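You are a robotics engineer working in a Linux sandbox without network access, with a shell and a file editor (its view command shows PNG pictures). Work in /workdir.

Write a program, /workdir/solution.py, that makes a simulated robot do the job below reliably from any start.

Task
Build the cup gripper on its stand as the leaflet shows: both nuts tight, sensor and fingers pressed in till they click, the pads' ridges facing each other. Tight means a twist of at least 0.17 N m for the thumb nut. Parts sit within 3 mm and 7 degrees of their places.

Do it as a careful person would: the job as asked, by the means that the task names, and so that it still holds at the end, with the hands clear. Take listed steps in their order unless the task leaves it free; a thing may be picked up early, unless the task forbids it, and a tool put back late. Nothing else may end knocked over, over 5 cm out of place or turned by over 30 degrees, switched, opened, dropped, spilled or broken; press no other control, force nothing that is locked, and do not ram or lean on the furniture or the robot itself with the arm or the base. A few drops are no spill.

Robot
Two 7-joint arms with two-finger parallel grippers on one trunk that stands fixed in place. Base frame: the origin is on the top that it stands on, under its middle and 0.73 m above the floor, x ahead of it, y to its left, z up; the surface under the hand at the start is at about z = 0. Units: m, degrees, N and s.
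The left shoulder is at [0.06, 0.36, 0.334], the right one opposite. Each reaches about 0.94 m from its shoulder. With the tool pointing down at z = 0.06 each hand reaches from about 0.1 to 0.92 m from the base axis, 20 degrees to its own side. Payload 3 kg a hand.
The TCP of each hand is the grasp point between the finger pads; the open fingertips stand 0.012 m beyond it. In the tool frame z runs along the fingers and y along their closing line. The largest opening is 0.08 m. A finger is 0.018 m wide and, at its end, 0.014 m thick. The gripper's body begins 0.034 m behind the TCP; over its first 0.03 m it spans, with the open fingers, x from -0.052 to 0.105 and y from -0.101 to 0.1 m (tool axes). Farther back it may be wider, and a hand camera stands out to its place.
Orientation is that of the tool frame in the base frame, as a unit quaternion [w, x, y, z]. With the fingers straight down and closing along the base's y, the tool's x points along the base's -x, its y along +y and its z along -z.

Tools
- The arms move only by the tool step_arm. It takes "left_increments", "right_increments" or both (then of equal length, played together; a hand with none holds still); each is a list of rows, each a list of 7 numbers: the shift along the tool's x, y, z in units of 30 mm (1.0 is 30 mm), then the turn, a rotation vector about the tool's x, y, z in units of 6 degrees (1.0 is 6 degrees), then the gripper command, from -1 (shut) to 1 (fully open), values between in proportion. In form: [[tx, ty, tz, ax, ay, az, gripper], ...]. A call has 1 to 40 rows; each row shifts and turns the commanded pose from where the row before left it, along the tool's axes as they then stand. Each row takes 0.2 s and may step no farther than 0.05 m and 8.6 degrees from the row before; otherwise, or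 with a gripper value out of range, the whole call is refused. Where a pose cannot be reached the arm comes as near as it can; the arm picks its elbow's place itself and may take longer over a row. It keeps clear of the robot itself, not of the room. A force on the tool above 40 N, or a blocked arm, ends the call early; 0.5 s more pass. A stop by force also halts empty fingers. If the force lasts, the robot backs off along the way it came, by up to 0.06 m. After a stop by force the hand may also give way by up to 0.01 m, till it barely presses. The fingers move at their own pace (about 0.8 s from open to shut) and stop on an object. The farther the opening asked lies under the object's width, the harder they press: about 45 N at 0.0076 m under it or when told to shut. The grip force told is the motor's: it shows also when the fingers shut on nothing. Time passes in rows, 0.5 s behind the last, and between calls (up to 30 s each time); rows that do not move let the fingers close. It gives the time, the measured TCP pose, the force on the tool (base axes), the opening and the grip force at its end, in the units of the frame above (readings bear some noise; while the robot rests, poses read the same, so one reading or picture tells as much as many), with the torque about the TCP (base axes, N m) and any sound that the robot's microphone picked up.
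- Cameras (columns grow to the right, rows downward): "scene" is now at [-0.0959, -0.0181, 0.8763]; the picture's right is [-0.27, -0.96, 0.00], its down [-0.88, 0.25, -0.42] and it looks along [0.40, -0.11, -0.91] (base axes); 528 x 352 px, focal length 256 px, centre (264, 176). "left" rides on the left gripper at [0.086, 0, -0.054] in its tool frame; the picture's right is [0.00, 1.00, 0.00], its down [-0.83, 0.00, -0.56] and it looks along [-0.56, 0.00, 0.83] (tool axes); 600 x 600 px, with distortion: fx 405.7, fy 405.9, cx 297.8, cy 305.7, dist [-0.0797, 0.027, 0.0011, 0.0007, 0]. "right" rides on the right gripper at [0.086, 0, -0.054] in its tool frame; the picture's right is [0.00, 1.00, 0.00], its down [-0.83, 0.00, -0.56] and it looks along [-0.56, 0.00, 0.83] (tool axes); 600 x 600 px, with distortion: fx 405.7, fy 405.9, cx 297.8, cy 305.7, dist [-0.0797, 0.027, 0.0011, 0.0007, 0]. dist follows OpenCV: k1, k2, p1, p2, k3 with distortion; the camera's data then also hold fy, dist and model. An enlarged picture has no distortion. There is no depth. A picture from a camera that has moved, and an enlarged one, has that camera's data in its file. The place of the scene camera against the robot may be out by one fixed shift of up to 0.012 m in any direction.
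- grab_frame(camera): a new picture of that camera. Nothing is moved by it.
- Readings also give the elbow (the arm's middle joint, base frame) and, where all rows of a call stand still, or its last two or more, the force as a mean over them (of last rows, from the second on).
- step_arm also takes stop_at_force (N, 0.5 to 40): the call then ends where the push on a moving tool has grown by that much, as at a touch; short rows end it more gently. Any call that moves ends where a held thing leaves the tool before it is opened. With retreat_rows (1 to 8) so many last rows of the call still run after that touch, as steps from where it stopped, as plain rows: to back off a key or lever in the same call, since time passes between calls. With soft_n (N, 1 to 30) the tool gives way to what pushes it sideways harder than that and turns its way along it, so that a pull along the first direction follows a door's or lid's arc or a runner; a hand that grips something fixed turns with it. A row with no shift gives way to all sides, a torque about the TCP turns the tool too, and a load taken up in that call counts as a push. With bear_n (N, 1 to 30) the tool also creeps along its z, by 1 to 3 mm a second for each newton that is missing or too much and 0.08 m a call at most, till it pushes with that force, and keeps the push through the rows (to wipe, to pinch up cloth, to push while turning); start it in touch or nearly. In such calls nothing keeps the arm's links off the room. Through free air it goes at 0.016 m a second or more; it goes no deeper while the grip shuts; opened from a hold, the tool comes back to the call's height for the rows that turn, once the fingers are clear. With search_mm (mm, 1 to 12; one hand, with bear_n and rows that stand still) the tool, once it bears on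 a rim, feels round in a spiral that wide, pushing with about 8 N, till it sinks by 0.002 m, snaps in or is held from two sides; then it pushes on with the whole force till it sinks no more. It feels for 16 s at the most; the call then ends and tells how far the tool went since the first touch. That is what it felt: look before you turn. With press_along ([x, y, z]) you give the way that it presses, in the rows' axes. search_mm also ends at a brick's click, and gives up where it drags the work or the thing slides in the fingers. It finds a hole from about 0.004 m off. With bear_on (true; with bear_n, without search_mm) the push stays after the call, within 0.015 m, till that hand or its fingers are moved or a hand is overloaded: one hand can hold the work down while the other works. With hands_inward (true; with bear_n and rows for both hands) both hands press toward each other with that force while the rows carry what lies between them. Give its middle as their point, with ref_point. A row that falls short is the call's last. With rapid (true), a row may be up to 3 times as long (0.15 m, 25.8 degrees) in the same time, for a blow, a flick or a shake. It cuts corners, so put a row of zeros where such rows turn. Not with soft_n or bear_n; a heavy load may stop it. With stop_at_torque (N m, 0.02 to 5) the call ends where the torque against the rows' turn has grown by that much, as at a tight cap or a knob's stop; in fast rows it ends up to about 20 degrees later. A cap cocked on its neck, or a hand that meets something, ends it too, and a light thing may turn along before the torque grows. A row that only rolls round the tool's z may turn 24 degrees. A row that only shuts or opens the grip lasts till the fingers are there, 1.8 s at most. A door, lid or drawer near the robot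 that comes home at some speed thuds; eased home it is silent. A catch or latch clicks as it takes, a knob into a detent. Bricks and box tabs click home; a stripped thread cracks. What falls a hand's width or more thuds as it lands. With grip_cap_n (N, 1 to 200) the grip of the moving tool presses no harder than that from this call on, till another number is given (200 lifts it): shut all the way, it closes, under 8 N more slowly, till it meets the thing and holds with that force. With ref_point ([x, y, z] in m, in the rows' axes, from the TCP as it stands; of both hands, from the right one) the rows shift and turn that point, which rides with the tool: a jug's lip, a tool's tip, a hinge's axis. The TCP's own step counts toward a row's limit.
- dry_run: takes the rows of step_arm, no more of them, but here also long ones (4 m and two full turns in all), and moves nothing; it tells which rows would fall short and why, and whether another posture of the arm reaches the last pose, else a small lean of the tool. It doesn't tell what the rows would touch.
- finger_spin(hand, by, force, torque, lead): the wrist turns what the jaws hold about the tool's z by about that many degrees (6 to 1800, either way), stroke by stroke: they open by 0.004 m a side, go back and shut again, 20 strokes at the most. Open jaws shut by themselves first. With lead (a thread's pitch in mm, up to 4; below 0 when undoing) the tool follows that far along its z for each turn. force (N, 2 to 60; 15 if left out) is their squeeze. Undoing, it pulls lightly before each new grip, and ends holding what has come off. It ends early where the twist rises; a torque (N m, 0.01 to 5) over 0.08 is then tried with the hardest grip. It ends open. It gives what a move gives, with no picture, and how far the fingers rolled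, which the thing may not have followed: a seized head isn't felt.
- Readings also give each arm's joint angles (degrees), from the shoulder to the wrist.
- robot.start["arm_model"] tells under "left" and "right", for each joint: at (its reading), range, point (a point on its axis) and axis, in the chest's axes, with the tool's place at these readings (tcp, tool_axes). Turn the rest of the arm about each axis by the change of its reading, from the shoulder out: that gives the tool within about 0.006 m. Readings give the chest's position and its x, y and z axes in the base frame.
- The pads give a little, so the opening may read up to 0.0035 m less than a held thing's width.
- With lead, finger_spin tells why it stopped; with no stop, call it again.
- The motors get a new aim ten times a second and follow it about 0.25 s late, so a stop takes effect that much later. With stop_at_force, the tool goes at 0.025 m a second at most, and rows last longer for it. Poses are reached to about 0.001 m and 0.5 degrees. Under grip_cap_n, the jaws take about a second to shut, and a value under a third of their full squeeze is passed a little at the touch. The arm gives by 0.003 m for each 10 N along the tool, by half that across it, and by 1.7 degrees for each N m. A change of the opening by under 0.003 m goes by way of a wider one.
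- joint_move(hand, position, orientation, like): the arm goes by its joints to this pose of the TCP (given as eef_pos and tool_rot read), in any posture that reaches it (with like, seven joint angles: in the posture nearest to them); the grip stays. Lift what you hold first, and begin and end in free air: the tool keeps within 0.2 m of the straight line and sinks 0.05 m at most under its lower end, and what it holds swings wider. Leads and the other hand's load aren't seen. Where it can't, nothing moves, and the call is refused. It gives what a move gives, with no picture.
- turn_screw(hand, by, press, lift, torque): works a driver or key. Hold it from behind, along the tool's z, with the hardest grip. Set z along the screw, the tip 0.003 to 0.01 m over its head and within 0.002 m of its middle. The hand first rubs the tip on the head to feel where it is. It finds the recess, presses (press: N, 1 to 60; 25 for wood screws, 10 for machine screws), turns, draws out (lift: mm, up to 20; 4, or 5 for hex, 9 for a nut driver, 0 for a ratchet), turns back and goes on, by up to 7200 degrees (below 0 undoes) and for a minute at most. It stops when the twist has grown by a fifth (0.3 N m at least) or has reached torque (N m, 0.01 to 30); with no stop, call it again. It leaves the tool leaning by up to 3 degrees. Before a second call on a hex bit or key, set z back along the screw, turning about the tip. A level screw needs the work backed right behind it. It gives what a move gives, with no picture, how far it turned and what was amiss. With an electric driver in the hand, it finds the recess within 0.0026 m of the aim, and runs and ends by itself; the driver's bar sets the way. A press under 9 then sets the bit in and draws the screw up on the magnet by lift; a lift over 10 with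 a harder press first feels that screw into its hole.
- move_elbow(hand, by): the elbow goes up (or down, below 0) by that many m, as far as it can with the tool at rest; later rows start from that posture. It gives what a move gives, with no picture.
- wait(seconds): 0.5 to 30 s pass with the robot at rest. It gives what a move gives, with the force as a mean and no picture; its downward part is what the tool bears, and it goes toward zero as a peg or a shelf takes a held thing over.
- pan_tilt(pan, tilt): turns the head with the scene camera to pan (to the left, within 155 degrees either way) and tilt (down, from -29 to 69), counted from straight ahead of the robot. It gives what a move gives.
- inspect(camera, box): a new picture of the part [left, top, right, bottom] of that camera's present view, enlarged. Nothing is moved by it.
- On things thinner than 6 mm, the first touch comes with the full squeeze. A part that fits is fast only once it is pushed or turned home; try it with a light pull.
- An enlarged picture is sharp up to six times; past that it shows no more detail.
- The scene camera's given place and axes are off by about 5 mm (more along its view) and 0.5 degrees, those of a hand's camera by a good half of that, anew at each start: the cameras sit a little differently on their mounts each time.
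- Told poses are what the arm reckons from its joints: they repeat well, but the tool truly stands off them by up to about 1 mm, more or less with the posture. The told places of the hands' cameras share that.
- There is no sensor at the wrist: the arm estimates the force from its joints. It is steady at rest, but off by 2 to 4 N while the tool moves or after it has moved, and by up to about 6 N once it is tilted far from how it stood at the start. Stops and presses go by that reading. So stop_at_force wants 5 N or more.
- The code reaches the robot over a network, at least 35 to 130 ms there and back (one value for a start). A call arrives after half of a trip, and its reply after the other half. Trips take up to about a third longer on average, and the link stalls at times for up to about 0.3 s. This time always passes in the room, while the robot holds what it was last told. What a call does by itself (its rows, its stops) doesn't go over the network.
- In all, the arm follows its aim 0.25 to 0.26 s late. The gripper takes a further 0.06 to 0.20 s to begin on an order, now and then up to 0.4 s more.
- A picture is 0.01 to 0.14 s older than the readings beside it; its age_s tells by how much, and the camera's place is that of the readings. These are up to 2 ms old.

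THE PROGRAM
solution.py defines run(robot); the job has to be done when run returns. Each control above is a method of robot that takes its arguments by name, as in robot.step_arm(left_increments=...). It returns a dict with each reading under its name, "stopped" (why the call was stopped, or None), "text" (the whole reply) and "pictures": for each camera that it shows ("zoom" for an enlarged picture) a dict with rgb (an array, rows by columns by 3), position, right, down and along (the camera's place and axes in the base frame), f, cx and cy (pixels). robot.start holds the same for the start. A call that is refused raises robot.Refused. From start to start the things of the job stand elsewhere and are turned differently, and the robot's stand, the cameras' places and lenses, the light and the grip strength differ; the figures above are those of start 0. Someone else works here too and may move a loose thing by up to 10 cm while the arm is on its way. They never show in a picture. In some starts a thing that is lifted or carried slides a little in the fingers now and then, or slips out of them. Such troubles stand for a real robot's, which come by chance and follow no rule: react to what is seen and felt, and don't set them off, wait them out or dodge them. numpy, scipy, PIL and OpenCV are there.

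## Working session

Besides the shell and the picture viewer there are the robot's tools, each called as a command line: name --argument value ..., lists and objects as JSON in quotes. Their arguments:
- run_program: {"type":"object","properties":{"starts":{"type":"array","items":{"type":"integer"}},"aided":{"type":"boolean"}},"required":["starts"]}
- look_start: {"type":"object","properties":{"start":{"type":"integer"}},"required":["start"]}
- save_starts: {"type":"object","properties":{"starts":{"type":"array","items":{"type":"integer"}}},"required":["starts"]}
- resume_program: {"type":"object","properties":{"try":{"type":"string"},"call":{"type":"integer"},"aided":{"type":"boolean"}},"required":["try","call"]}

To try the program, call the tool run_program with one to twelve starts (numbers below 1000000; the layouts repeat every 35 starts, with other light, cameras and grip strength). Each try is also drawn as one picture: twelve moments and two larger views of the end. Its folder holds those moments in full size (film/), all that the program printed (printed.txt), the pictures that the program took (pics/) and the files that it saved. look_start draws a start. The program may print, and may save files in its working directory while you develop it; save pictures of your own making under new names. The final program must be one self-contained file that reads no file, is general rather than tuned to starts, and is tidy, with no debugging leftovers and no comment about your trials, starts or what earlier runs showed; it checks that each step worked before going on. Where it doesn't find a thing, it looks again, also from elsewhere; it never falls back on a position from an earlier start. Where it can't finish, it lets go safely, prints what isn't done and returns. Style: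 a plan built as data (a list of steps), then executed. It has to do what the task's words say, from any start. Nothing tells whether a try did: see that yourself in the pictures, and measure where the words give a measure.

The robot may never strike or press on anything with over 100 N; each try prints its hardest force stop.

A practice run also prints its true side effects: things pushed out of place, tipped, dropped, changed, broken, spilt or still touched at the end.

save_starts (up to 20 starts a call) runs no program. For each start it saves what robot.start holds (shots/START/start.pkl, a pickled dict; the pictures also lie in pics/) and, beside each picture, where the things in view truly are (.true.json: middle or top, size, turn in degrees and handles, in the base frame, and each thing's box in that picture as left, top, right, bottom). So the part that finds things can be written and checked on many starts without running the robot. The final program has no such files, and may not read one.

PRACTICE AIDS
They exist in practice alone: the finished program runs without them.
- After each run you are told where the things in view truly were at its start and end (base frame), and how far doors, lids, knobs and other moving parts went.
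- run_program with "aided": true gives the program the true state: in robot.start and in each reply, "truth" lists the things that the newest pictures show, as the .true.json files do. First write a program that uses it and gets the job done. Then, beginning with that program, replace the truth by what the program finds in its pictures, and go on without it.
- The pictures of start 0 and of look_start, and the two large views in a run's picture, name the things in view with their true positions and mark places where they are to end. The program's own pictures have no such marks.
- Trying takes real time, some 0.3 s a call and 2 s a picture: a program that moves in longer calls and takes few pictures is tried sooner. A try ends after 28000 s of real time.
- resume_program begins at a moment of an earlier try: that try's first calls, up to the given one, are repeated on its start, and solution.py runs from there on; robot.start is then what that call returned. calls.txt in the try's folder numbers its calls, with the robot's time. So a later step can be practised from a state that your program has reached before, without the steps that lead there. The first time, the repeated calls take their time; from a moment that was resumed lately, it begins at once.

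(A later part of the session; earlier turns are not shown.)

```bash
cd /workdir && cat src/60_planning.py src/70_survey.py
```

```text
# ---------------------------------------------------------------- planning

STAND_OFF = 70.0
REACH = 860.0
ALL_ROUND = tuple(range(0, 360, 15))
ACROSS = (90, 270)
TILTS = ((0, 12, 24, -12), (36, 45, -22), (50, 56))
SKEWS = ((0,), (-15, 15), (-30, 30))
TIERS = [(tilts, skews) for skews in SKEWS for tilts in TILTS]
WOBBLE = collections.defaultdict(lambda: 20, sensor=4, finger=2)
TRAVEL_HEIGHTS = (90, 150, 220, 280, 340)
PLACES = np.array(list(itertools.product(range(200, 561, 30), range(-390, 391, 30))), float)
HUBS = np.array(list(itertools.product((300, 420), (-220, 0, 220), (260,))), float)


@dataclass(frozen=True)
class Grip:
    """The part's width between the jaws, the fingertips' height on it, and the hand's yaws and place on it."""
    width: float
    tips: float
    yaws: tuple = (0, 180)
    at: tuple = (0, 0)
    for_fitting: bool = True

    def tool(self, part, yaw, tilt):
        """The hand on the part, clear of the table; None where the jaws would get no hold."""
        closing = part.pose[:3, :3] @ rotation((0, 0, yaw))[:, 1]
        if abs(closing[2]) > 0.35:
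            return None
        reach = PAD / 2 * (np.cos(np.radians(tilt)) + abs(np.sin(np.radians(tilt))))
        height = min(self.tips + reach, part.shape.high[2] - 4) if is_tipped(part.pose) else self.tips + reach
        pad = apply(part.pose, (*self.at, height))
        tool = backed(hand_pose(*pad, np.degrees(np.arctan2(-closing[0], closing[1])), tilt), FINGERTIP - PAD / 2)
        rise = max(2 - lowest(whole_hand(FULL_OPENING), tool), 0)
        bite = [pad + (0, 0, rise - reach + depth) + way * self.width * closing for depth in (5, 10) for way in (-0.45, 0.45)]
        return lifted(tool, rise) if part.shape.distance(apply(inv(part.pose), bite)).min() < 1 else None


GRIPS = dict(
    disc=[Grip(58, 2.5, ALL_ROUND)],
    ring=[Grip(58, 2.5, ALL_ROUND)],
    motor=[Grip(58, 20, ALL_ROUND), Grip(58, 8, ALL_ROUND, for_fitting=False)],
    rail=[Grip(52, 4)] + [Grip(52, 4, at=(x, 0), for_fitting=False) for x in (-25, 25, -50, 50)],
    pinion=[Grip(16, 5, ALL_ROUND)],
    slide=[Grip(38, 12.5), Grip(38, 5, for_fitting=False), Grip(24, 5, ACROSS, (0, 5), for_fitting=False)],
    stop=[Grip(20, 12.5, at=(x, 0)) for x in (-2.5, 2.5)]
    + [Grip(20, 5, for_fitting=False), Grip(12, 5, ACROSS, for_fitting=False)],
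    cover=[Grip(52, 2), Grip(64, 2, ACROSS, for_fitting=False)],
    nut=[Grip(22, 5, ALL_ROUND)],
    sensor=[Grip(14, 14, ALL_ROUND), Grip(14, 21, ALL_ROUND)],
    finger=[Grip(22, 36), Grip(8, 36, ACROSS)],
    pad=[Grip(31, 12), Grip(24, 12, ACROSS, (3, 0), for_fitting=False)],
)


@dataclass(eq=False)
class Load(Thing):
    """A part in the jaws, with its pose in the tool's frame. `bias` is what a fit of it is off by when it has not slid."""
    grip: Grip = None
    tipped: bool = False
    bias: np.ndarray = field(default_factory=level)


@dataclass(eq=False)
class Grasp:
    """One way to take a part: with which arm, where the tool goes, and how far the jaws are open on the way.

    Jaws that come at a skew turn the part as they shut."""
    arm: Arm
    part: Thing
    grip: Grip
    yaw: float
    skew: float
    tilt: float
    tool: np.ndarray
    cost: float
    opening: float = FULL_OPENING

    def load(self, tool):
        """The part in the tool's frame, once the jaws have shut on it there and set it square."""
        pose = inv(tool) @ self.part.pose
        pivot = apply(pose, (*self.grip.at, self.grip.tips))
        turn = aligning(pose[:3, :3] @ rotation((0, 0, self.yaw))[:, 1], (0, 1, 0))
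        pose = frame(pivot * (1, 0, 1)) @ turn @ frame(-pivot) @ pose
        return Load(self.part.kind, pose, grip=self.grip, tipped=is_tipped(self.part.pose))

    def works(self, obstacles):
        """Whether the arm gets there and away again. If so, settles the opening and adds what is awkward to the cost."""
        width = (self.grip.width + PAD * abs(np.sin(np.radians(self.skew)))) / np.cos(np.radians(self.skew))
        own = apply(inv(self.tool), self.part.cloud)
        for slack in (14, 8, 5):
            self.opening = min(width + slack, FULL_OPENING)
            room = min(obstacles.hand_room(backed(self.tool, way), self.opening) for way in (0, 20, 45, STAND_OFF))
            if room > 1.5:
                break
        if room <= 0 or self.opening < width + 4 or whole_hand(round(self.opening)).holds(own).any():
            return False
        path, load = way_out(self.tool, self.part), self.load(self.tool)
        self.cost += strain(self.arm, obstacles, self.tool, path[-1]) + 2 * (14 - slack) + 40 / (1 + room)
        return self.cost < np.inf and all(obstacles.hand_room(pose, self.grip.width, load) > -1 for pose in path[1:])


def grasps(arms, part, tilts, skews):
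    """The grasps that suit the part as it lies, whatever stands round it."""
    for grip, tilt, skew in itertools.product(GRIPS[part.kind], tilts, skews):
        for yaw in grip.yaws if skew == 0 or grip.yaws is not ALL_ROUND else ():
            tool = grip.tool(part, yaw + skew, tilt)
            incline = np.degrees(np.arcsin(min(abs(part.pose[2, :3] @ rotation((0, 0, yaw))[:, 1]), 1)))
            cost = abs(tilt) + abs(skew) + 3 * incline + norm(grip.at) / 3
            yield from (Grasp(arm, part, grip, yaw, skew, tilt, tool, cost) for arm in arms
                        if tool is not None and norm(tool[:2, 3] - arm.chain.base) < REACH)


def strain(arm, obstacles, *poses):
    """How awkward a run of tool poses is for the arm with its elbow up; infinite where it is out of reach."""
    if any(near(pose, other, 15, 10) for pose in poses for other in arm.shunned):
        return np.inf
    joints, worst = None, 0.0
    for pose in poses:
        joints = arm.chain.solve(pose, joints)
        if joints is None or abs(joints[2]) > 25:
            return np.inf
        points = arm.chain.forward(joints)[1]
        if not obstacles.clear_of_forearm(points):
            return np.inf
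        spare = np.minimum(joints - arm.chain.range[:, 0], arm.chain.range[:, 1] - joints)
        crowding = max(260 - norm(points[5, :2] - arm.chain.base * (1, -1)), 0)
        worst = max(worst, np.sum(np.maximum(20 - spare, 0)) + max(50 - joints[3], 0) + abs(joints[2]) / 2 + crowding / 2)
    return worst


def way_out(tool, part):
    """The poses by which a part is lifted off the table, or out of what it sits in."""
    rise = 34 if part.bottom > RAISED else 6
    return [lifted(backed(tool, distance), rise) for distance in (0, 12, 30, STAND_OFF)]


@dataclass(eq=False)
class Fitting:
    """How a held part goes on the stand: its seat in the stand's frame, and how far above it the jaws let go."""
    seat: np.ndarray
    drop: float
    cost: float


def best_fitting(arm, load, step, table, obstacles):
    """The easiest way to bring a part, as it is held, to one of the step's open seats; or None."""
    turns, found = np.array(step.turns), []
    if load.grip.yaws is ALL_ROUND and LOOKS[load.kind].period < 90:
        turns = turns - yaw_of(inv(load.pose) @ level(yaw=90)) + 90
    for seat, turn in itertools.product(table.open_seats(step) if load.grip.for_fitting else (), turns):
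        tool = table.stand @ seat @ level(yaw=turn) @ inv(load.pose)
        lean = np.degrees(np.arccos(min(-tool[2, 2], 1)))
        for drop in np.arange(0, step.drop + 0.1, 1.0) if lean <= step.lean else ():
            if all(obstacles.hand_room(backed(lifted(tool, drop), way), load.grip.width + slack) > 0.4
                   for way, slack in ((0, -1), (0, RELEASE), (15, RELEASE), (45, RELEASE))):
                rolled = [tool @ level(yaw=roll) for roll in step.rolls]
                cost = strain(arm, obstacles, lifted(tool, step.entry + 40), tool, *rolled)
                found.append(Fitting(seat @ level(yaw=turn), drop, cost + lean + 2 * drop))
                break
    return min((fitting for fitting in found if fitting.cost < np.inf), key=lambda fitting: fitting.cost, default=None)


def setting(load):
    """How to set the load on the table as nearly upright as can be: the tool's pose, and the part once it is at rest.

    Where the hand cannot lean far enough, the part is left to rock over the last few degrees by itself."""
    erect, wobble = np.degrees(np.arctan2(load.pose[0, 2], -load.pose[2, 2])), WOBBLE[load.kind]
    for turn in sorted((0, 90, -90, 180), key=lambda turn: (abs(turn), abs(wrap(erect + turn)))):
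        tilt, ways = wrap(erect + turn), []
        for spare in np.linspace(0, wobble, 6):
            tool = hand_pose(0, 0, 0, 0, tilt - spare * np.sign(tilt))
            height = -lowest(load.shape, tool @ load.pose)
            fall = max(2 - lowest(whole_hand(FULL_OPENING), tool) - height, 0)
            if fall < 1 + wobble / 3:
                ways.append((spare + 3 * fall, lifted(tool, height + fall)))
        if ways:
            tool, rest = min(ways, key=lambda way: way[0])[1], hand_pose(0, 0, 0, 0, tilt) @ load.pose
            up = rest[2, :3] * (abs(rest[2, :3]) > 0.1)
            rest = aligning(rest[:3, :3] @ up, (0, 0, 1)) @ rest
            shifts = [frame(apply(pose, load.shape.middle) * (-1, -1, 0)) for pose in (tool @ load.pose, rest)]
            return shifts[0] @ tool, Thing(load.kind, lifted(shifts[1] @ rest, -lowest(load.shape, rest)), 0.6)
    return None


def sweep(chain, first, last, start, goal):
    """Tool poses from start to goal along the path that the joints take from their first angles to their last."""
    shares = np.linspace(0, 1, 2 + int(abs(last - first).max() / 2.5))
    poses = [chain.forward(first + share * (last - first))[0] for share in shares]
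    before, after = offset(poses[0], start), offset(poses[-1], goal)
    poses = [pose @ twist(before + share * (after - before)) for pose, share in zip(poses, shares)]
    return [lifted(pose, start[2, 3] + share * (goal[2, 3] - start[2, 3]) - pose[2, 3])
            for pose, share in zip(poses, shares)]


def leg(chain, start, joints, goal, room):
    """Closely spaced poses that lead the tool to the goal, as low as `room` allows; or None."""
    def raised(pose, solve):
        ends = [pose] + [backed(pose, (pose[2, 3] - height) / min(pose[2, 2], -0.5))
                         for height in TRAVEL_HEIGHTS if height > pose[2, 3] + 10]
        return [(end, angles) for end in ends for angles in [solve(end)] if angles is not None]

    tight = [(end, min(room(end), 2) - 1) for end in (start, goal)]

    def clear(pose):
        return room(pose) >= min(PLENTY - 2, *(least + norm(pose[:3, 3] - end[:3, 3]) / 20 if gap(pose, end) > 5 else least
                                               for end, least in tight))

    pairs = itertools.product(raised(start, lambda pose: chain.solve(pose, joints)), raised(goal, chain.solve))
    for (up, first), (over, last) in sorted(pairs, key=lambda pair: pair[0][0][2, 3] + pair[1][0][2, 3]):
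        path = line(start, up, 20) + sweep(chain, first, last, up, over) + line(over, goal, 20)
        if all(clear(pose) for pose in path[len(path) // 2::3] + path):
            return path
    return None


def routes(arm, goal, obstacles, opening):
    """Ways for the hand to the goal: the direct one, then those on which it turns at a place with more room."""
    def room(pose):
        return obstacles.hand_room(pose, opening, arm.load)

    hubs = sorted(HUBS, key=lambda hub: norm(hub - arm.aim[:3, 3]) + norm(hub - goal[:3, 3]))
    for stations in [[goal]] + [[frame(hub, arm.aim[:3, :3]), frame(hub, goal[:3, :3]), goal] for hub in hubs]:
        path, joints = [arm.aim], arm.joints
        for station in stations:
            poses = leg(arm.chain, path[-1], joints, station, room) if station is goal or room(station) > 5 else None
            if poses is None:
                break
            path, joints = path + poses, arm.chain.solve(station)
        else:
            yield path[1:]
# ----------------------------------------------------- getting about, looking

WHOLE = (0, 0, 600, 600)
QUARTERS = [(x, y, x + 340, y + 340) for y in (0, 200) for x in (0, 260)]
HALVES = [(0, 90, 350, 440), (250, 90, 600, 440)]
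LOOKOUTS = [((310, 110, 400, 0, 34), QUARTERS), ((400, 120, 380, 0, 12), HALVES),
            ((430, 420, 380, 0, 12), HALVES), ((350, 430, 400, 0, 34), QUARTERS)]
MORE_LOOKOUTS = [((300, 100, 300, -90, 20), QUARTERS), ((480, 180, 320, -70, 20), QUARTERS),
                 ((520, 380, 320, 0, 20), QUARTERS), ((360, 440, 300, 60, 20), QUARTERS)]
CALIBRATION = [(-170, 0, 20), (-85, 15, -20), (0, 30, -50), (0, 0, -10), (85, 0, 10)]


class Surveyor:
    """Moves the hands about, one at a time, and keeps the knowledge of the table up to date."""

    def __init__(self, robot, steps):
        self.robot, self.table = robot, Table(steps)
        self.arms, self.active = [Arm(robot, name) for name in ("left", "right")], None

    def travel(self, arm, goal, opening=None, onward=None):
        """Takes the hand to the goal, if it can also go straight on from there to the `onward` pose."""
        if self.active not in (None, arm):
            self.park()
        onward = goal if onward is None else onward
        ways = itertools.islice(routes(arm, goal, self.table.obstacles(arm), max(arm.width, opening or 0)), 4)
        path = next((way for way in ways if arm.can_follow(way + line(goal, onward))), None)
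        if path is None:
            arm.shunned.append(onward)
            raise NoWay(f"the {arm.name} hand has no way there")
        self.active, arm.opening = arm, opening or arm.opening
        if not arm.follow(path):
            raise Setback(f"the {arm.name} hand was stopped on its way")

    def park(self):
        if self.active:
            self.travel(self.active, self.active.parking)
            self.active = None

    def look_round(self, arm, corners=WHOLE):
        view, screens = arm.picture(corners), self.table.screens(arm)
        self.table.take_in(view, screens)
        show("round", view, self.table.loose + [self.table.leaflet], arm.screens())  # dev
        view.cache.clear()
        return view

    def sweep(self, arm, lookouts):
        """Looks over the arm's side of the table. Gives the pictures, each with what hid things in it."""
        views = []
        for (x, y, z, yaw, tilt), tiles in lookouts:
            with contextlib.suppress(Setback):
                self.travel(arm, hand_pose(x, y * arm.side, z, yaw * arm.side, tilt), FULL_OPENING)
                views += [(self.look_round(arm, tile), arm.screens()) for tile in tiles]
        return views

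    def circle_round(self, point):
        """Brings a hand's camera to one side of the point after another, and yields its arm each time."""
        arms = sorted(self.arms, key=lambda arm: norm(point[:2] - arm.chain.base) - 150 * (arm is self.active))
        for tilt, arm, turn in itertools.product((0, 25), arms, (-30, -150, 85, 30, -90)):
            pose, obstacles = arm.vantage(point, turn, tilt, 290), self.table.obstacles(arm)
            if obstacles.hand_room(pose, FULL_OPENING) > 5 and strain(arm, obstacles, pose) < 60:
                with contextlib.suppress(NoWay):
                    self.travel(arm, pose, FULL_OPENING)
                    yield arm

    def examine(self, kind, sight):
        """Looks at a line of sight from three sides. Gives the part there or None, and what else may be the part."""
        table, views, leads = self.table, [], []
        for arm in itertools.islice(self.circle_round(0.8 * sight[0] + 0.2 * sight[1]), 3):
            views.append((arm.look(sight, SHAPES[kind].radius + 15), table.known(arm)))
            leads += suspects(arm.picture(WHOLE), kind, table.known(arm))
        if len(views) < 2:
            return None, leads
        part = locate(views, kind, sight, table.berths(kind))
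        trace("  located", listing([part]), part.pose[2], len(views), sight.ravel(), len(leads))  # dev
        for view, screens in views: show("locate", view, [part], screens)  # dev
        if part.score < SURE or any(overlap(part, other) for other in table.loose if other.score > SURE):
            return None, leads
        return Thing(kind, part.pose, EXAMINED), leads

    def follow_up(self, kind, leads):
        """Examines one lead after another, the best-attested first. Gives the part, or None."""
        tried = []
        while leads and len(tried) < 5:
            tried.append(max(leads, key=lambda lead: sum(worth for worth, sight in leads if cross(sight, lead[1])))[1])
            part, more = self.examine(kind, tried[-1])
            if part:
                return part
            leads = [lead for lead in leads + more if not any(cross(lead[1], sight) for sight in tried)]
        return None

    def track_down(self, stray):
        """Looks for a part at and round the place where it was last. Gives it as it lies now, or None."""
        x, y, _ = stray.middle
        return self.follow_up(stray.kind, [(1, np.array([(x, y, 0), (x, y, HIGHEST_REST)]))])

    def search_table(self, kinds, lookouts):
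        """Looks over the table again for parts that are missing, also for any that do not lie flat on it."""
        table, leads = self.table, collections.defaultdict(list)

        def missing():
            return [kind for kind in kinds if not table.all_found(kind)]

        for arm in sorted(self.arms, key=lambda arm: arm is not self.active):
            for view, screens in self.sweep(arm, lookouts) if missing() else ():
                for kind in missing():
                    leads[kind] += suspects(view, kind, screens + table.known(arm))
        for kind in missing():
            part = self.follow_up(kind, leads[kind])
            table.merge([part] if part else [], table.loose)

    def overlook(self):
        """Finds the leaflet, the stand and the notebook roughly, with the head's camera."""
        table = self.table
        screens = [(TRUNK["left"], np.eye(4))] + [link for arm in self.arms for link in arm.chain.links(arm.joints)]
        for pan in (0, -20, 20):
            self.robot.pan_tilt(pan=pan, tilt=65)
            self.robot.wait(seconds=0.5)
            picture = self.robot.grab_frame(camera="scene")["pictures"]["scene"]
            whole = View(picture, camera_frame(picture))
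            table.leaflet, stands = detect_leaflet(whole, screens), []
            for middle in np.array([(350, 0, 0), (560, 400, 0), (560, -400, 0)]):
                half = 250 * whole.scale(middle) * whole.size / whole.size[0]
                pixel = np.clip(whole.project(middle), half, whole.size - half)
                corners = [int(round(corner)) for corner in (*(pixel - half), *(pixel + half))]
                picture = self.robot.inspect(camera="scene", box=corners)["pictures"]["zoom"]
                view = View(picture, camera_frame(picture))
                stands += detect(view, "stand", screens + [table.leaflet.solid])
                table.take_in(view, screens + [table.leaflet.solid], {"notebook"})
            stands = [stand for stand in stands if stand.score > 0.3]
            if stands and table.leaflet.score > 0.35:
                table.stand = upright(max(stands, key=lambda stand: stand.score).pose)
                return
        raise Setback("the stand and the leaflet are not to be seen")

    def sight_stand(self, arm, reach):
        """The stand's pose as the hand's camera shows it, and the weights of its six freedoms."""
        shape, screens = SHAPES["stand"], arm.screens()
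        view = arm.look(apply(self.table.stand, shape.corners), reach)
        poses = [self.table.stand @ level(yaw=yaw) for yaw in np.arange(-4, 4.1, 1.0)]
        guesses = [fit([(view, screens)], shape, pose, (9, 9, 6, 1, 1, 3), (4, 3, 2, 1.5, 1, 0.7, 0.5, 0.35, 0.35))
                   for _, pose in search(view, shape, poses, FLAT, reach, 1.5, screens, 3)]
        pose = max(guesses, key=lambda guess: edge_score(view, shape, guess, screens), default=None)
        if pose is None or edge_score(view, shape, pose, screens) < 0.35:
            raise Setback("the stand does not show in the hand's camera")
        show("stand", view, [Thing("stand", pose)], screens)  # dev
        rows = 0.3 * edge_equations(view, shape, pose, screens, 0.35)[0]
        doubt = inv(rows.T @ rows) + np.diag([0.25, 0.25, 0.25, 0.07, 0.07, 0.07]) ** 2
        return pose, np.linalg.cholesky(inv(doubt)).T

    def calibrate(self, arm):
        """Finds where the camera sits on the hand, from pictures of the stand taken from all round."""
        table, sightings = self.table, []
        for turn, tilt, back in CALIBRATION:
            spot = level(*table.stand[:2, 3], 0, arm.chain.bearing(table.stand) + turn)
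            with contextlib.suppress(Setback):
                self.travel(arm, spot @ hand_pose(-back, 0, 190, 0, tilt), FULL_OPENING)
                pose, weights = self.sight_stand(arm, 16 if sightings else 36)
                camera, table.stand = arm.pose @ arm.mount, upright(pose)
                sightings.append((camera, inv(camera) @ pose, weights))
        if len(sightings) < 3:
            raise Setback(f"the {arm.name} camera could not be calibrated")

        def misses(values):
            stand, change = table.stand @ twist(values[6:]), twist(values[:6])
            return np.concatenate([weights @ offset(stand, camera @ change @ seen) for camera, seen, weights in sightings]
                                  + [values / (4, 4, 4, 0.4, 0.4, 0.4, 20, 20, 0.6, 0.05, 0.05, 9)])

        values = least_squares(misses, np.zeros(12), loss="soft_l1", f_scale=2).x
        trace("cal", arm.name, len(sightings), values, round(np.sum(misses(values) ** 2), 1))  # dev
        arm.mount, table.stand = arm.mount @ twist(values[:6]), upright(table.stand @ twist(values[6:]))
        arm.stand = table.stand

    def survey(self):
        """Clears the head's view, calibrates both hand cameras, and finds what is on the table."""
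        table = self.table
        for arm in self.arms:
            arm.move(lifted(arm.aim, max(0, arm.parking[2, 3] - arm.aim[2, 3])))
        for arm in self.arms * 2:
            if gap(arm.pose, arm.parking) > 20:
                arm.jump(arm.parking)
        if any(gap(arm.pose, arm.parking) > 20 for arm in self.arms):
            raise Setback("the arms could not be moved aside")
        self.overlook()
        views, from_head = [], table.stand
        for arm in self.arms:
            self.calibrate(arm)
            if not views:
                shift = frame(table.stand[:3, 3] - from_head[:3, 3])
                table.leaflet, table.loose = table.leaflet.seen_from(shift), [t.seen_from(shift) for t in table.loose]
            views += self.sweep(arm, LOOKOUTS)
        before = table.leaflet.pose  # dev
        table.leaflet.pose = fit(views, *table.leaflet.solid, (10, 1, 10, 0, 2, 0), (12, 8, 5, 3, 2, 2))
        trace("leaflet", table.leaflet.pose[:2, 3], offset(before, table.leaflet.pose))  # dev
        trace("found", listing(table.loose))  # dev
        self.search_table([kind for kind in table.steps if len(table.of_kind(kind)) < table.expected[kind]], MORE_LOOKOUTS)
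        trace("missing", [kind for kind in table.steps if not table.all_found(kind)])  # dev
```

```bash
cd /workdir && cat src/72_handler.py src/80_plan.py
```

```text
# ----------------------------------------------- taking parts, putting them down

ATTEMPTS = 16


class Handler(Surveyor):
    """Chooses grasps, takes parts, watches them in the jaws, and puts them down. `intent` is the grasp on its way."""

    def __init__(self, robot, steps):
        super().__init__(robot, steps)
        self.intent = None

    # ---- choosing

    def stage(self, load):
        """Where the load has to go next."""
        step = self.table.steps[load.kind]
        return step.via if load.tipped and step.via else step

    def is_intended(self, grasp):
        return self.intent is not None and grasp.arm is self.intent.arm and near(grasp.tool, self.intent.tool, 12, 10)

    def best_grasp(self, parts, sequel, tiers, but=(), more=()):
        """The cheapest grasp in the first tier that has one; or None.

        `sequel` tells what it costs to go on from a load. Things in `but` count as gone, those in `more` as there."""
        obstacles = functools.lru_cache(lambda arm, part: self.table.obstacles(arm, [part, *but], more))
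        for tilts, skews in tiers:
            options, rated = [grasp for part in parts for grasp in grasps(self.arms, part, tilts, skews)], {}
            for grasp in options:
                turn = norm(offset(grasp.arm.aim, grasp.tool)[3:])
                grasp.cost += turn / 30 + 20 * (grasp.arm is not self.active) + 50 * (not self.is_intended(grasp))
            for grasp in sorted(options, key=lambda grasp: grasp.cost):
                if len(rated) == 8 or any(cost < grasp.cost + 5 for cost in rated.values()):
                    break
                around = obstacles(grasp.arm, grasp.part)
                cost = sequel(grasp, around) if grasp.works(around) else np.inf
                if cost < np.inf:
                    rated[grasp] = grasp.cost + cost
            if rated:
                return min(rated, key=rated.get)
        return None

    def useful_grasp(self, parts, tiers=TIERS[:len(TILTS)]):
        """A grasp with which a part can go straight to the stand, or else be turned the right way up; or None."""
        def fitting_cost(grasp, obstacles):
            load = grasp.load(grasp.tool)
            fitting = best_fitting(grasp.arm, load, self.stage(load), self.table, obstacles)
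            return fitting.cost if fitting else np.inf

        def righting_cost(grasp, _):
            way = setting(grasp.load(grasp.tool))
            erectness = way[1].pose[2, 2] if way else -1
            return 100 * (1 - erectness) if erectness > grasp.part.pose[2, 2] + 0.25 else np.inf

        return (self.best_grasp(parts, fitting_cost, tiers)
                or self.best_grasp([part for part in parts if is_tipped(part.pose)], righting_cost, tiers))

    def any_grasp(self, parts, tiers=TIERS, but=(), more=()):
        """A grasp with which one of the parts can be moved; or None."""
        return self.best_grasp(parts, lambda grasp, _: 0 if setting(grasp.load(grasp.tool)) else np.inf, tiers, but, more)

    def clearing_grasp(self, part):
        """A grasp of a neighbour that is in the part's way; or None."""
        neighbours = sorted((thing for thing in self.table.loose
                             if thing is not part and thing.kind in GRIPS and gap(thing.pose, part.pose) < 170),
                            key=lambda thing: norm(thing.cloud - part.middle, axis=1).min())
        for group in [[thing] for thing in neighbours] + [neighbours[:i + 1] for i in range(1, len(neighbours))]:
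            grasp = self.any_grasp([part], but=group) and self.any_grasp(group)
            if grasp:
                return grasp
        return None

    # ---- picking

    def pick(self, choose):
        """Takes a part with the grasp that `choose` gives, which is asked again after each look. Gives the arm."""
        table, self.intent = self.table, None
        for _ in range(ATTEMPTS):
            grasp = choose()
            if grasp is None:
                break
            arm, part = grasp.arm, grasp.part
            if self.is_intended(grasp):
                self.take(grasp)
                return arm
            trace("grasp", arm.name, listing([part]), describe(grasp.tool), grasp.skew, grasp.opening, round(grasp.cost))  # dev
            with contextlib.suppress(NoWay):
                self.intent, count = None, min(len(table.of_kind(part.kind)), table.expected[part.kind])
                self.travel(arm, backed(grasp.tool, STAND_OFF), grasp.opening, grasp.tool)
                self.look_round(arm)
                if len(table.of_kind(part.kind)) < count:
                    raise Setback(f"the {part.kind} is no longer where it was", part)
                self.intent = grasp
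        for arm in self.arms:
            arm.shunned.clear()
        raise Setback("no way to take the part was found")

    def take(self, grasp):
        """Comes down on the part from where the hand waits, shuts the jaws on it, and lifts it."""
        arm, part = grasp.arm, grasp.part
        self.table.loose.remove(part)
        others = [thing.solid for thing in self.table.loose if thing.score > 0.35 and gap(thing.pose, part.pose) < 150]
        self.close_in(grasp, others)
        arm.set_opening(0)
        view, screens = arm.look(part.corners, 8), self.table.screens(arm) + others
        load, turnable = grasp.load(arm.pose), bool(period_of(part.kind, part.pose))
        pose = arm.pose @ load.pose
        guesses = search(view, part.shape, [turned(pose, part.shape, yaw) for yaw in (-3, -1.5, 0, 1.5, 3) if turnable or not yaw],
                         FLAT, 2 + abs(grasp.skew) / 4, 0.5, screens)
        held = fit([(view, screens)], part.shape, guesses[0][1] if guesses else pose, leeway(pose, 2, 0.1, 3 * turnable))
        show("held", view, [Thing(part.kind, held)], screens)  # dev
        arm.load, load.pose, load.score = load, inv(arm.pose) @ held, edge_score(view, part.shape, held, screens)
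        load.bias = inv(load.pose) @ self.sight_load(arm, view, others)[0]
        trace("  took", "shut", offset(pose, held), "w", round(arm.width, 1), "bias", offset(np.eye(4), load.bias), round(load.score, 2))  # dev
        path = way_out(arm.aim, part)
        if not (arm.still_holds() and arm.move(path[0], stride=5, stop_at_force=25) and arm.move(path[-1], stride=20)):
            arm.shunned.append(grasp.tool)
            raise Setback(f"the {part.kind} did not come up")

    def close_in(self, grasp, others):
        """Brings the open jaws round the part, and makes its pose exact from a picture above it and one at it."""
        arm, part = grasp.arm, grasp.part
        turnable = bool(period_of(part.kind, part.pose))
        spread = leeway(part.pose, 4, 1, 6 * turnable)
        first = arm.look(part.corners, 12), self.table.screens(arm) + others
        seen = pin_down(first[0], part.kind, part.pose, first[1], 4, (-4, -2, 0, 2, 4) if turnable else (0,))
        show("first", first[0], [seen], first[1])  # dev
        if seen.score < (LIKELY if part.score == EXAMINED else 0.5):
            raise Setback(f"the {part.kind} is not as it seemed", part)
        part.pose, arm.opening = fit([first], part.shape, seen.pose, spread), grasp.opening
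        tool = grasp.grip.tool(part, grasp.yaw + grasp.skew, grasp.tilt)
        arrived = (tool is not None and arm.move(backed(tool, 50)) and arm.move(backed(tool, 6), stop_at_force=12)
                   and arm.move(tool, stride=2, stop_at_force=10))
        if not arrived:
            arm.shunned.append(grasp.tool)
            raise Setback(f"the fingers did not get round the {part.kind}", part)
        second = arm.look(part.corners), self.table.screens(arm) + others
        before = part.pose  # dev
        part.pose = fit([first, second], part.shape, part.pose, spread)
        show("second", second[0], [part], second[1])  # dev
        trace("  close", round(seen.score, 2), offset(before, part.pose), round(edge_score(second[0], *part.solid, second[1]), 2))  # dev
        if edge_score(second[0], *part.solid, second[1]) < 0.25:
            raise Setback(f"the {part.kind} is not between the fingers", part)

    @staticmethod
    def sight_load(arm, view, screens=()):
        """The pose in the tool's frame at which the picture shows the load, and how well."""
        load, screens = arm.load, arm.screens()[:1] + list(screens)
        shape = Group([(load.shape, load.pose @ load.bias)])
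        pose = fit([(view, screens)], shape, arm.pose, (1, 0.4, 1, 0.7, 2, 0.7), (1, 0.7, 0.5, 0.35, 0.35))
        if edge_score(view, shape, pose, screens) < 0.85 * load.score:
            poses = [arm.pose @ twist((0, 0, 0, 0, pitch, 0)) for pitch in np.arange(-30, 30.1, 2.5)]
            guesses = [fit([(view, screens)], shape, guess, (3, 0.4, 3, 0.7, 5, 0.7))
                       for _, guess in search(view, shape, poses, arm.pose[:3, ::2].T[:2], 9, 0.75, screens)]
            pose = max([pose] + guesses, key=lambda guess: edge_score(view, shape, guess, screens))
        return inv(arm.pose) @ pose @ load.pose @ load.bias, edge_score(view, shape, pose, screens)

    @staticmethod
    def check_grip(arm):
        if not arm.still_holds():
            raise Setback(f"the {arm.load.kind} slipped out")

    def check_load(self, arm, view=None):
        """Looks whether the part is still in the jaws, and where it has slid to."""
        load = arm.load
        self.check_grip(arm)
        view = view or arm.look(load.seen_from(arm.pose).corners, 10)
        seen, score = self.sight_load(arm, view)
        trace("  load", offset(np.eye(4), seen @ inv(load.bias) @ inv(load.pose)), round(score, 2))  # dev
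        if score > 0.5 * load.score:
            load.pose = seen @ inv(load.bias)
        show("load", view, [load.seen_from(arm.pose)], arm.screens()[:1])  # dev

    # ---- putting down

    def free_places(self, arm, tool, part):
        """Frames on the table, the best first, in which the arm can set down its load with the tool at that pose."""
        obstacles = self.table.obstacles(arm)
        space = cKDTree(obstacles.points[:, :2]).query(PLACES)[0] - part.shape.radius
        outlying = np.maximum(abs(PLACES[:, 1]) - 240, 0) + np.maximum(300 - PLACES[:, 0], 0)
        costs = norm(PLACES - arm.aim[:2, 3], axis=1) - 5 * np.minimum(space, 70) + 1.5 * outlying
        for i in np.argsort(costs):
            if space[i] < 15 - part.shape.radius / 3 or norm(PLACES[i] - self.table.stand[:2, 3]) < 200:
                continue
            for yaw in sorted(range(-150, 181, 30), key=abs):
                place = level(*PLACES[i], 0, yaw_of(arm.aim @ POINTING_DOWN) + yaw)
                path = way_out(place @ tool, part)
                if (strain(arm, obstacles, place @ tool, path[-1]) < 30
                        and obstacles.room(part.seen_from(place).solid) >= PLENTY
                        and all(obstacles.hand_room(pose, arm.load.grip.width + 14) > 5 for pose in [place @ tool] + path)):
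                    yield place

    def handy_place(self, arm, tool, part):
        """A free place from which the part can go on toward the stand; failing that, any free place."""
        self.intent = None
        some, all_places = itertools.tee(itertools.islice(self.free_places(arm, tool, part), 24))
        tiers = TIERS[1:len(TILTS)] if is_tipped(part.pose) else [((0,), (0,))]
        return next(itertools.chain((place for place in some if self.useful_grasp([part.seen_from(place)], tiers)),
                                    all_places), None)

    def put_down(self, arm):
        """Leaves the load at a free place on the table, as nearly upright as can be."""
        load = arm.load
        self.check_load(arm)
        for _ in range(4):
            way = setting(load)
            place = self.handy_place(arm, *way) if way else None
            if place is None:
                break
            tool, part, held = place @ way[0], way[1].seen_from(place), load.pose
            trace("  put", listing([part]), part.pose[2], describe(tool))  # dev
            with contextlib.suppress(NoWay):
                self.travel(arm, way_out(tool, part)[-1], onward=tool)
                self.look_round(arm)
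                self.check_load(arm)
                if near(held, load.pose, 1.5, 3) and self.set_down(arm, tool, part):
                    self.table.loose.append(part)
                    return
        raise Setback(f"no place was found for the {load.kind}")

    def set_down(self, arm, tool, part):
        """Lowers the load till it touches the table, and lets go. Tells whether it did."""
        path, obstacles = way_out(tool, part), self.table.obstacles(arm)
        if obstacles.hand_room(path[0], arm.load.grip.width + 10, arm.load) < 1:
            return False
        if arm.move(*path[:0:-1], stride=20) and arm.move(path[0], stop_at_force=12):
            arm.move(lifted(tool, -1), stride=1, stop_at_force=6)
        self.check_grip(arm)
        if abs(arm.pose[2, 3] - tool[2, 3]) > 6:
            arm.shunned.append(tool)
            arm.move(*path[1:], stride=20)
            return False
        self.let_go(arm, 10)
        return True

    @staticmethod
    def let_go(arm, slack=RELEASE):
        arm.set_opening(max(arm.load.grip.width, arm.width) + slack)
        arm.load = None
        arm.back_off()
# -------------------------------------------------------------------- plan

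@dataclass(frozen=True)
class Step:
    """One picture of the leaflet.

    seats:  where its parts go, in the stand's frame (x along the rods)
    onto:   the part that guides them in
    entry:  how far above its seat a part meets that guide
    drop:   how far it may slide down by itself, where the hand cannot follow
    snap:   the last bit of the way, which takes `fasten`
    turns:  the turns in the seat that make no difference
    lean:   how far from upright the hand may be
    aside:  how far to the side the part is held to look past it
    rolls:  the turns of the hand that must be within reach
    via:    where a part that lies on its side is stood up first"""
    name: str
    kind: str
    seats: list
    onto: str
    entry: float
    drop: float = 2
    snap: float = 0
    fasten: object = None
    turns: tuple = (0, 180)
    lean: float = 26
    aside: float = 55
    rolls: tuple = ()
    via: object = None

    def carry_out(self, builder):
        builder.add_parts(self)


@dataclass(frozen=True)
class Chore:
    """Work between the pictures of the leaflet."""
    name: str
    carry_out: object


def pair(x, z):
    return [level(-x, 0, z), level(x, 0, z, 180)]


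ON_A_NUT = Step("standing the sensor up", "sensor", pair(ROD, 124.6), "nut", entry=0, drop=0, turns=ALL_ROUND, lean=52)
PLAN = [
    Chore("looking over the table", Builder.survey),
    Chore("making room round the stand", Builder.make_room),
    Step("adapter disc", "disc", [level(z=28)], "stand", entry=87, drop=50, lean=14),
    Step("light ring", "ring", [level(z=40)], "stand", entry=75, drop=38, lean=14),
    Step("motor block", "motor", [level(z=50)], "stand", entry=65, drop=12),
    Chore("making room under the rail", Builder.make_room),
    Step("rail housing", "rail", [level(z=80)], "stand", entry=35, aside=85),
    Step("pinion", "pinion", [level(z=88)], "motor", entry=10, drop=8, lean=14),
    Step("toothed slides", "slide", pair(50, 88), "rail", entry=11, turns=(0,)),
    Step("end stops", "stop", pair(72.5, 88), "rail", entry=11),
    Step("cover plate", "cover", [level(z=99)], "stand", entry=16, aside=75),
    Step("thumb nuts", "nut", pair(ROD, 109), "stand", entry=6, snap=3.6, lean=3,
         fasten=Builder.screw_down, rolls=(-STROKE, STROKE)),
    Chore("checking the first nut", Builder.retighten),
    Step("cup sensor", "sensor", [level(z=100.5)], "cover", entry=8.5, snap=2, lean=40,
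         fasten=Builder.click_home, via=ON_A_NUT),
    Step("fingers", "finger", pair(50, 95.3), "slide", entry=15, snap=2, fasten=Builder.click_home),
    Step("cup pads", "pad", pair(50, 136.8), "finger", entry=30, snap=3, turns=(0,), fasten=Builder.press_home),
]


def run(robot):
    builder = Builder(robot, [step for step in PLAN if isinstance(step, Step)])
    builder = resumed(robot) or builder  # dev
    for done, step in enumerate(PLAN):
        if done < DEV["step"]: continue  # dev
        DEV["step"] = done  # dev
        try:
            step.carry_out(builder)
        except (Setback, robot.Refused) as trouble:
            print(f"Stopped at {step.name}: {trouble}. Not done: {', '.join(rest.name for rest in PLAN[done:])}.")
            break
    else:
        print("The cup gripper is built.")
    builder.withdraw()
```

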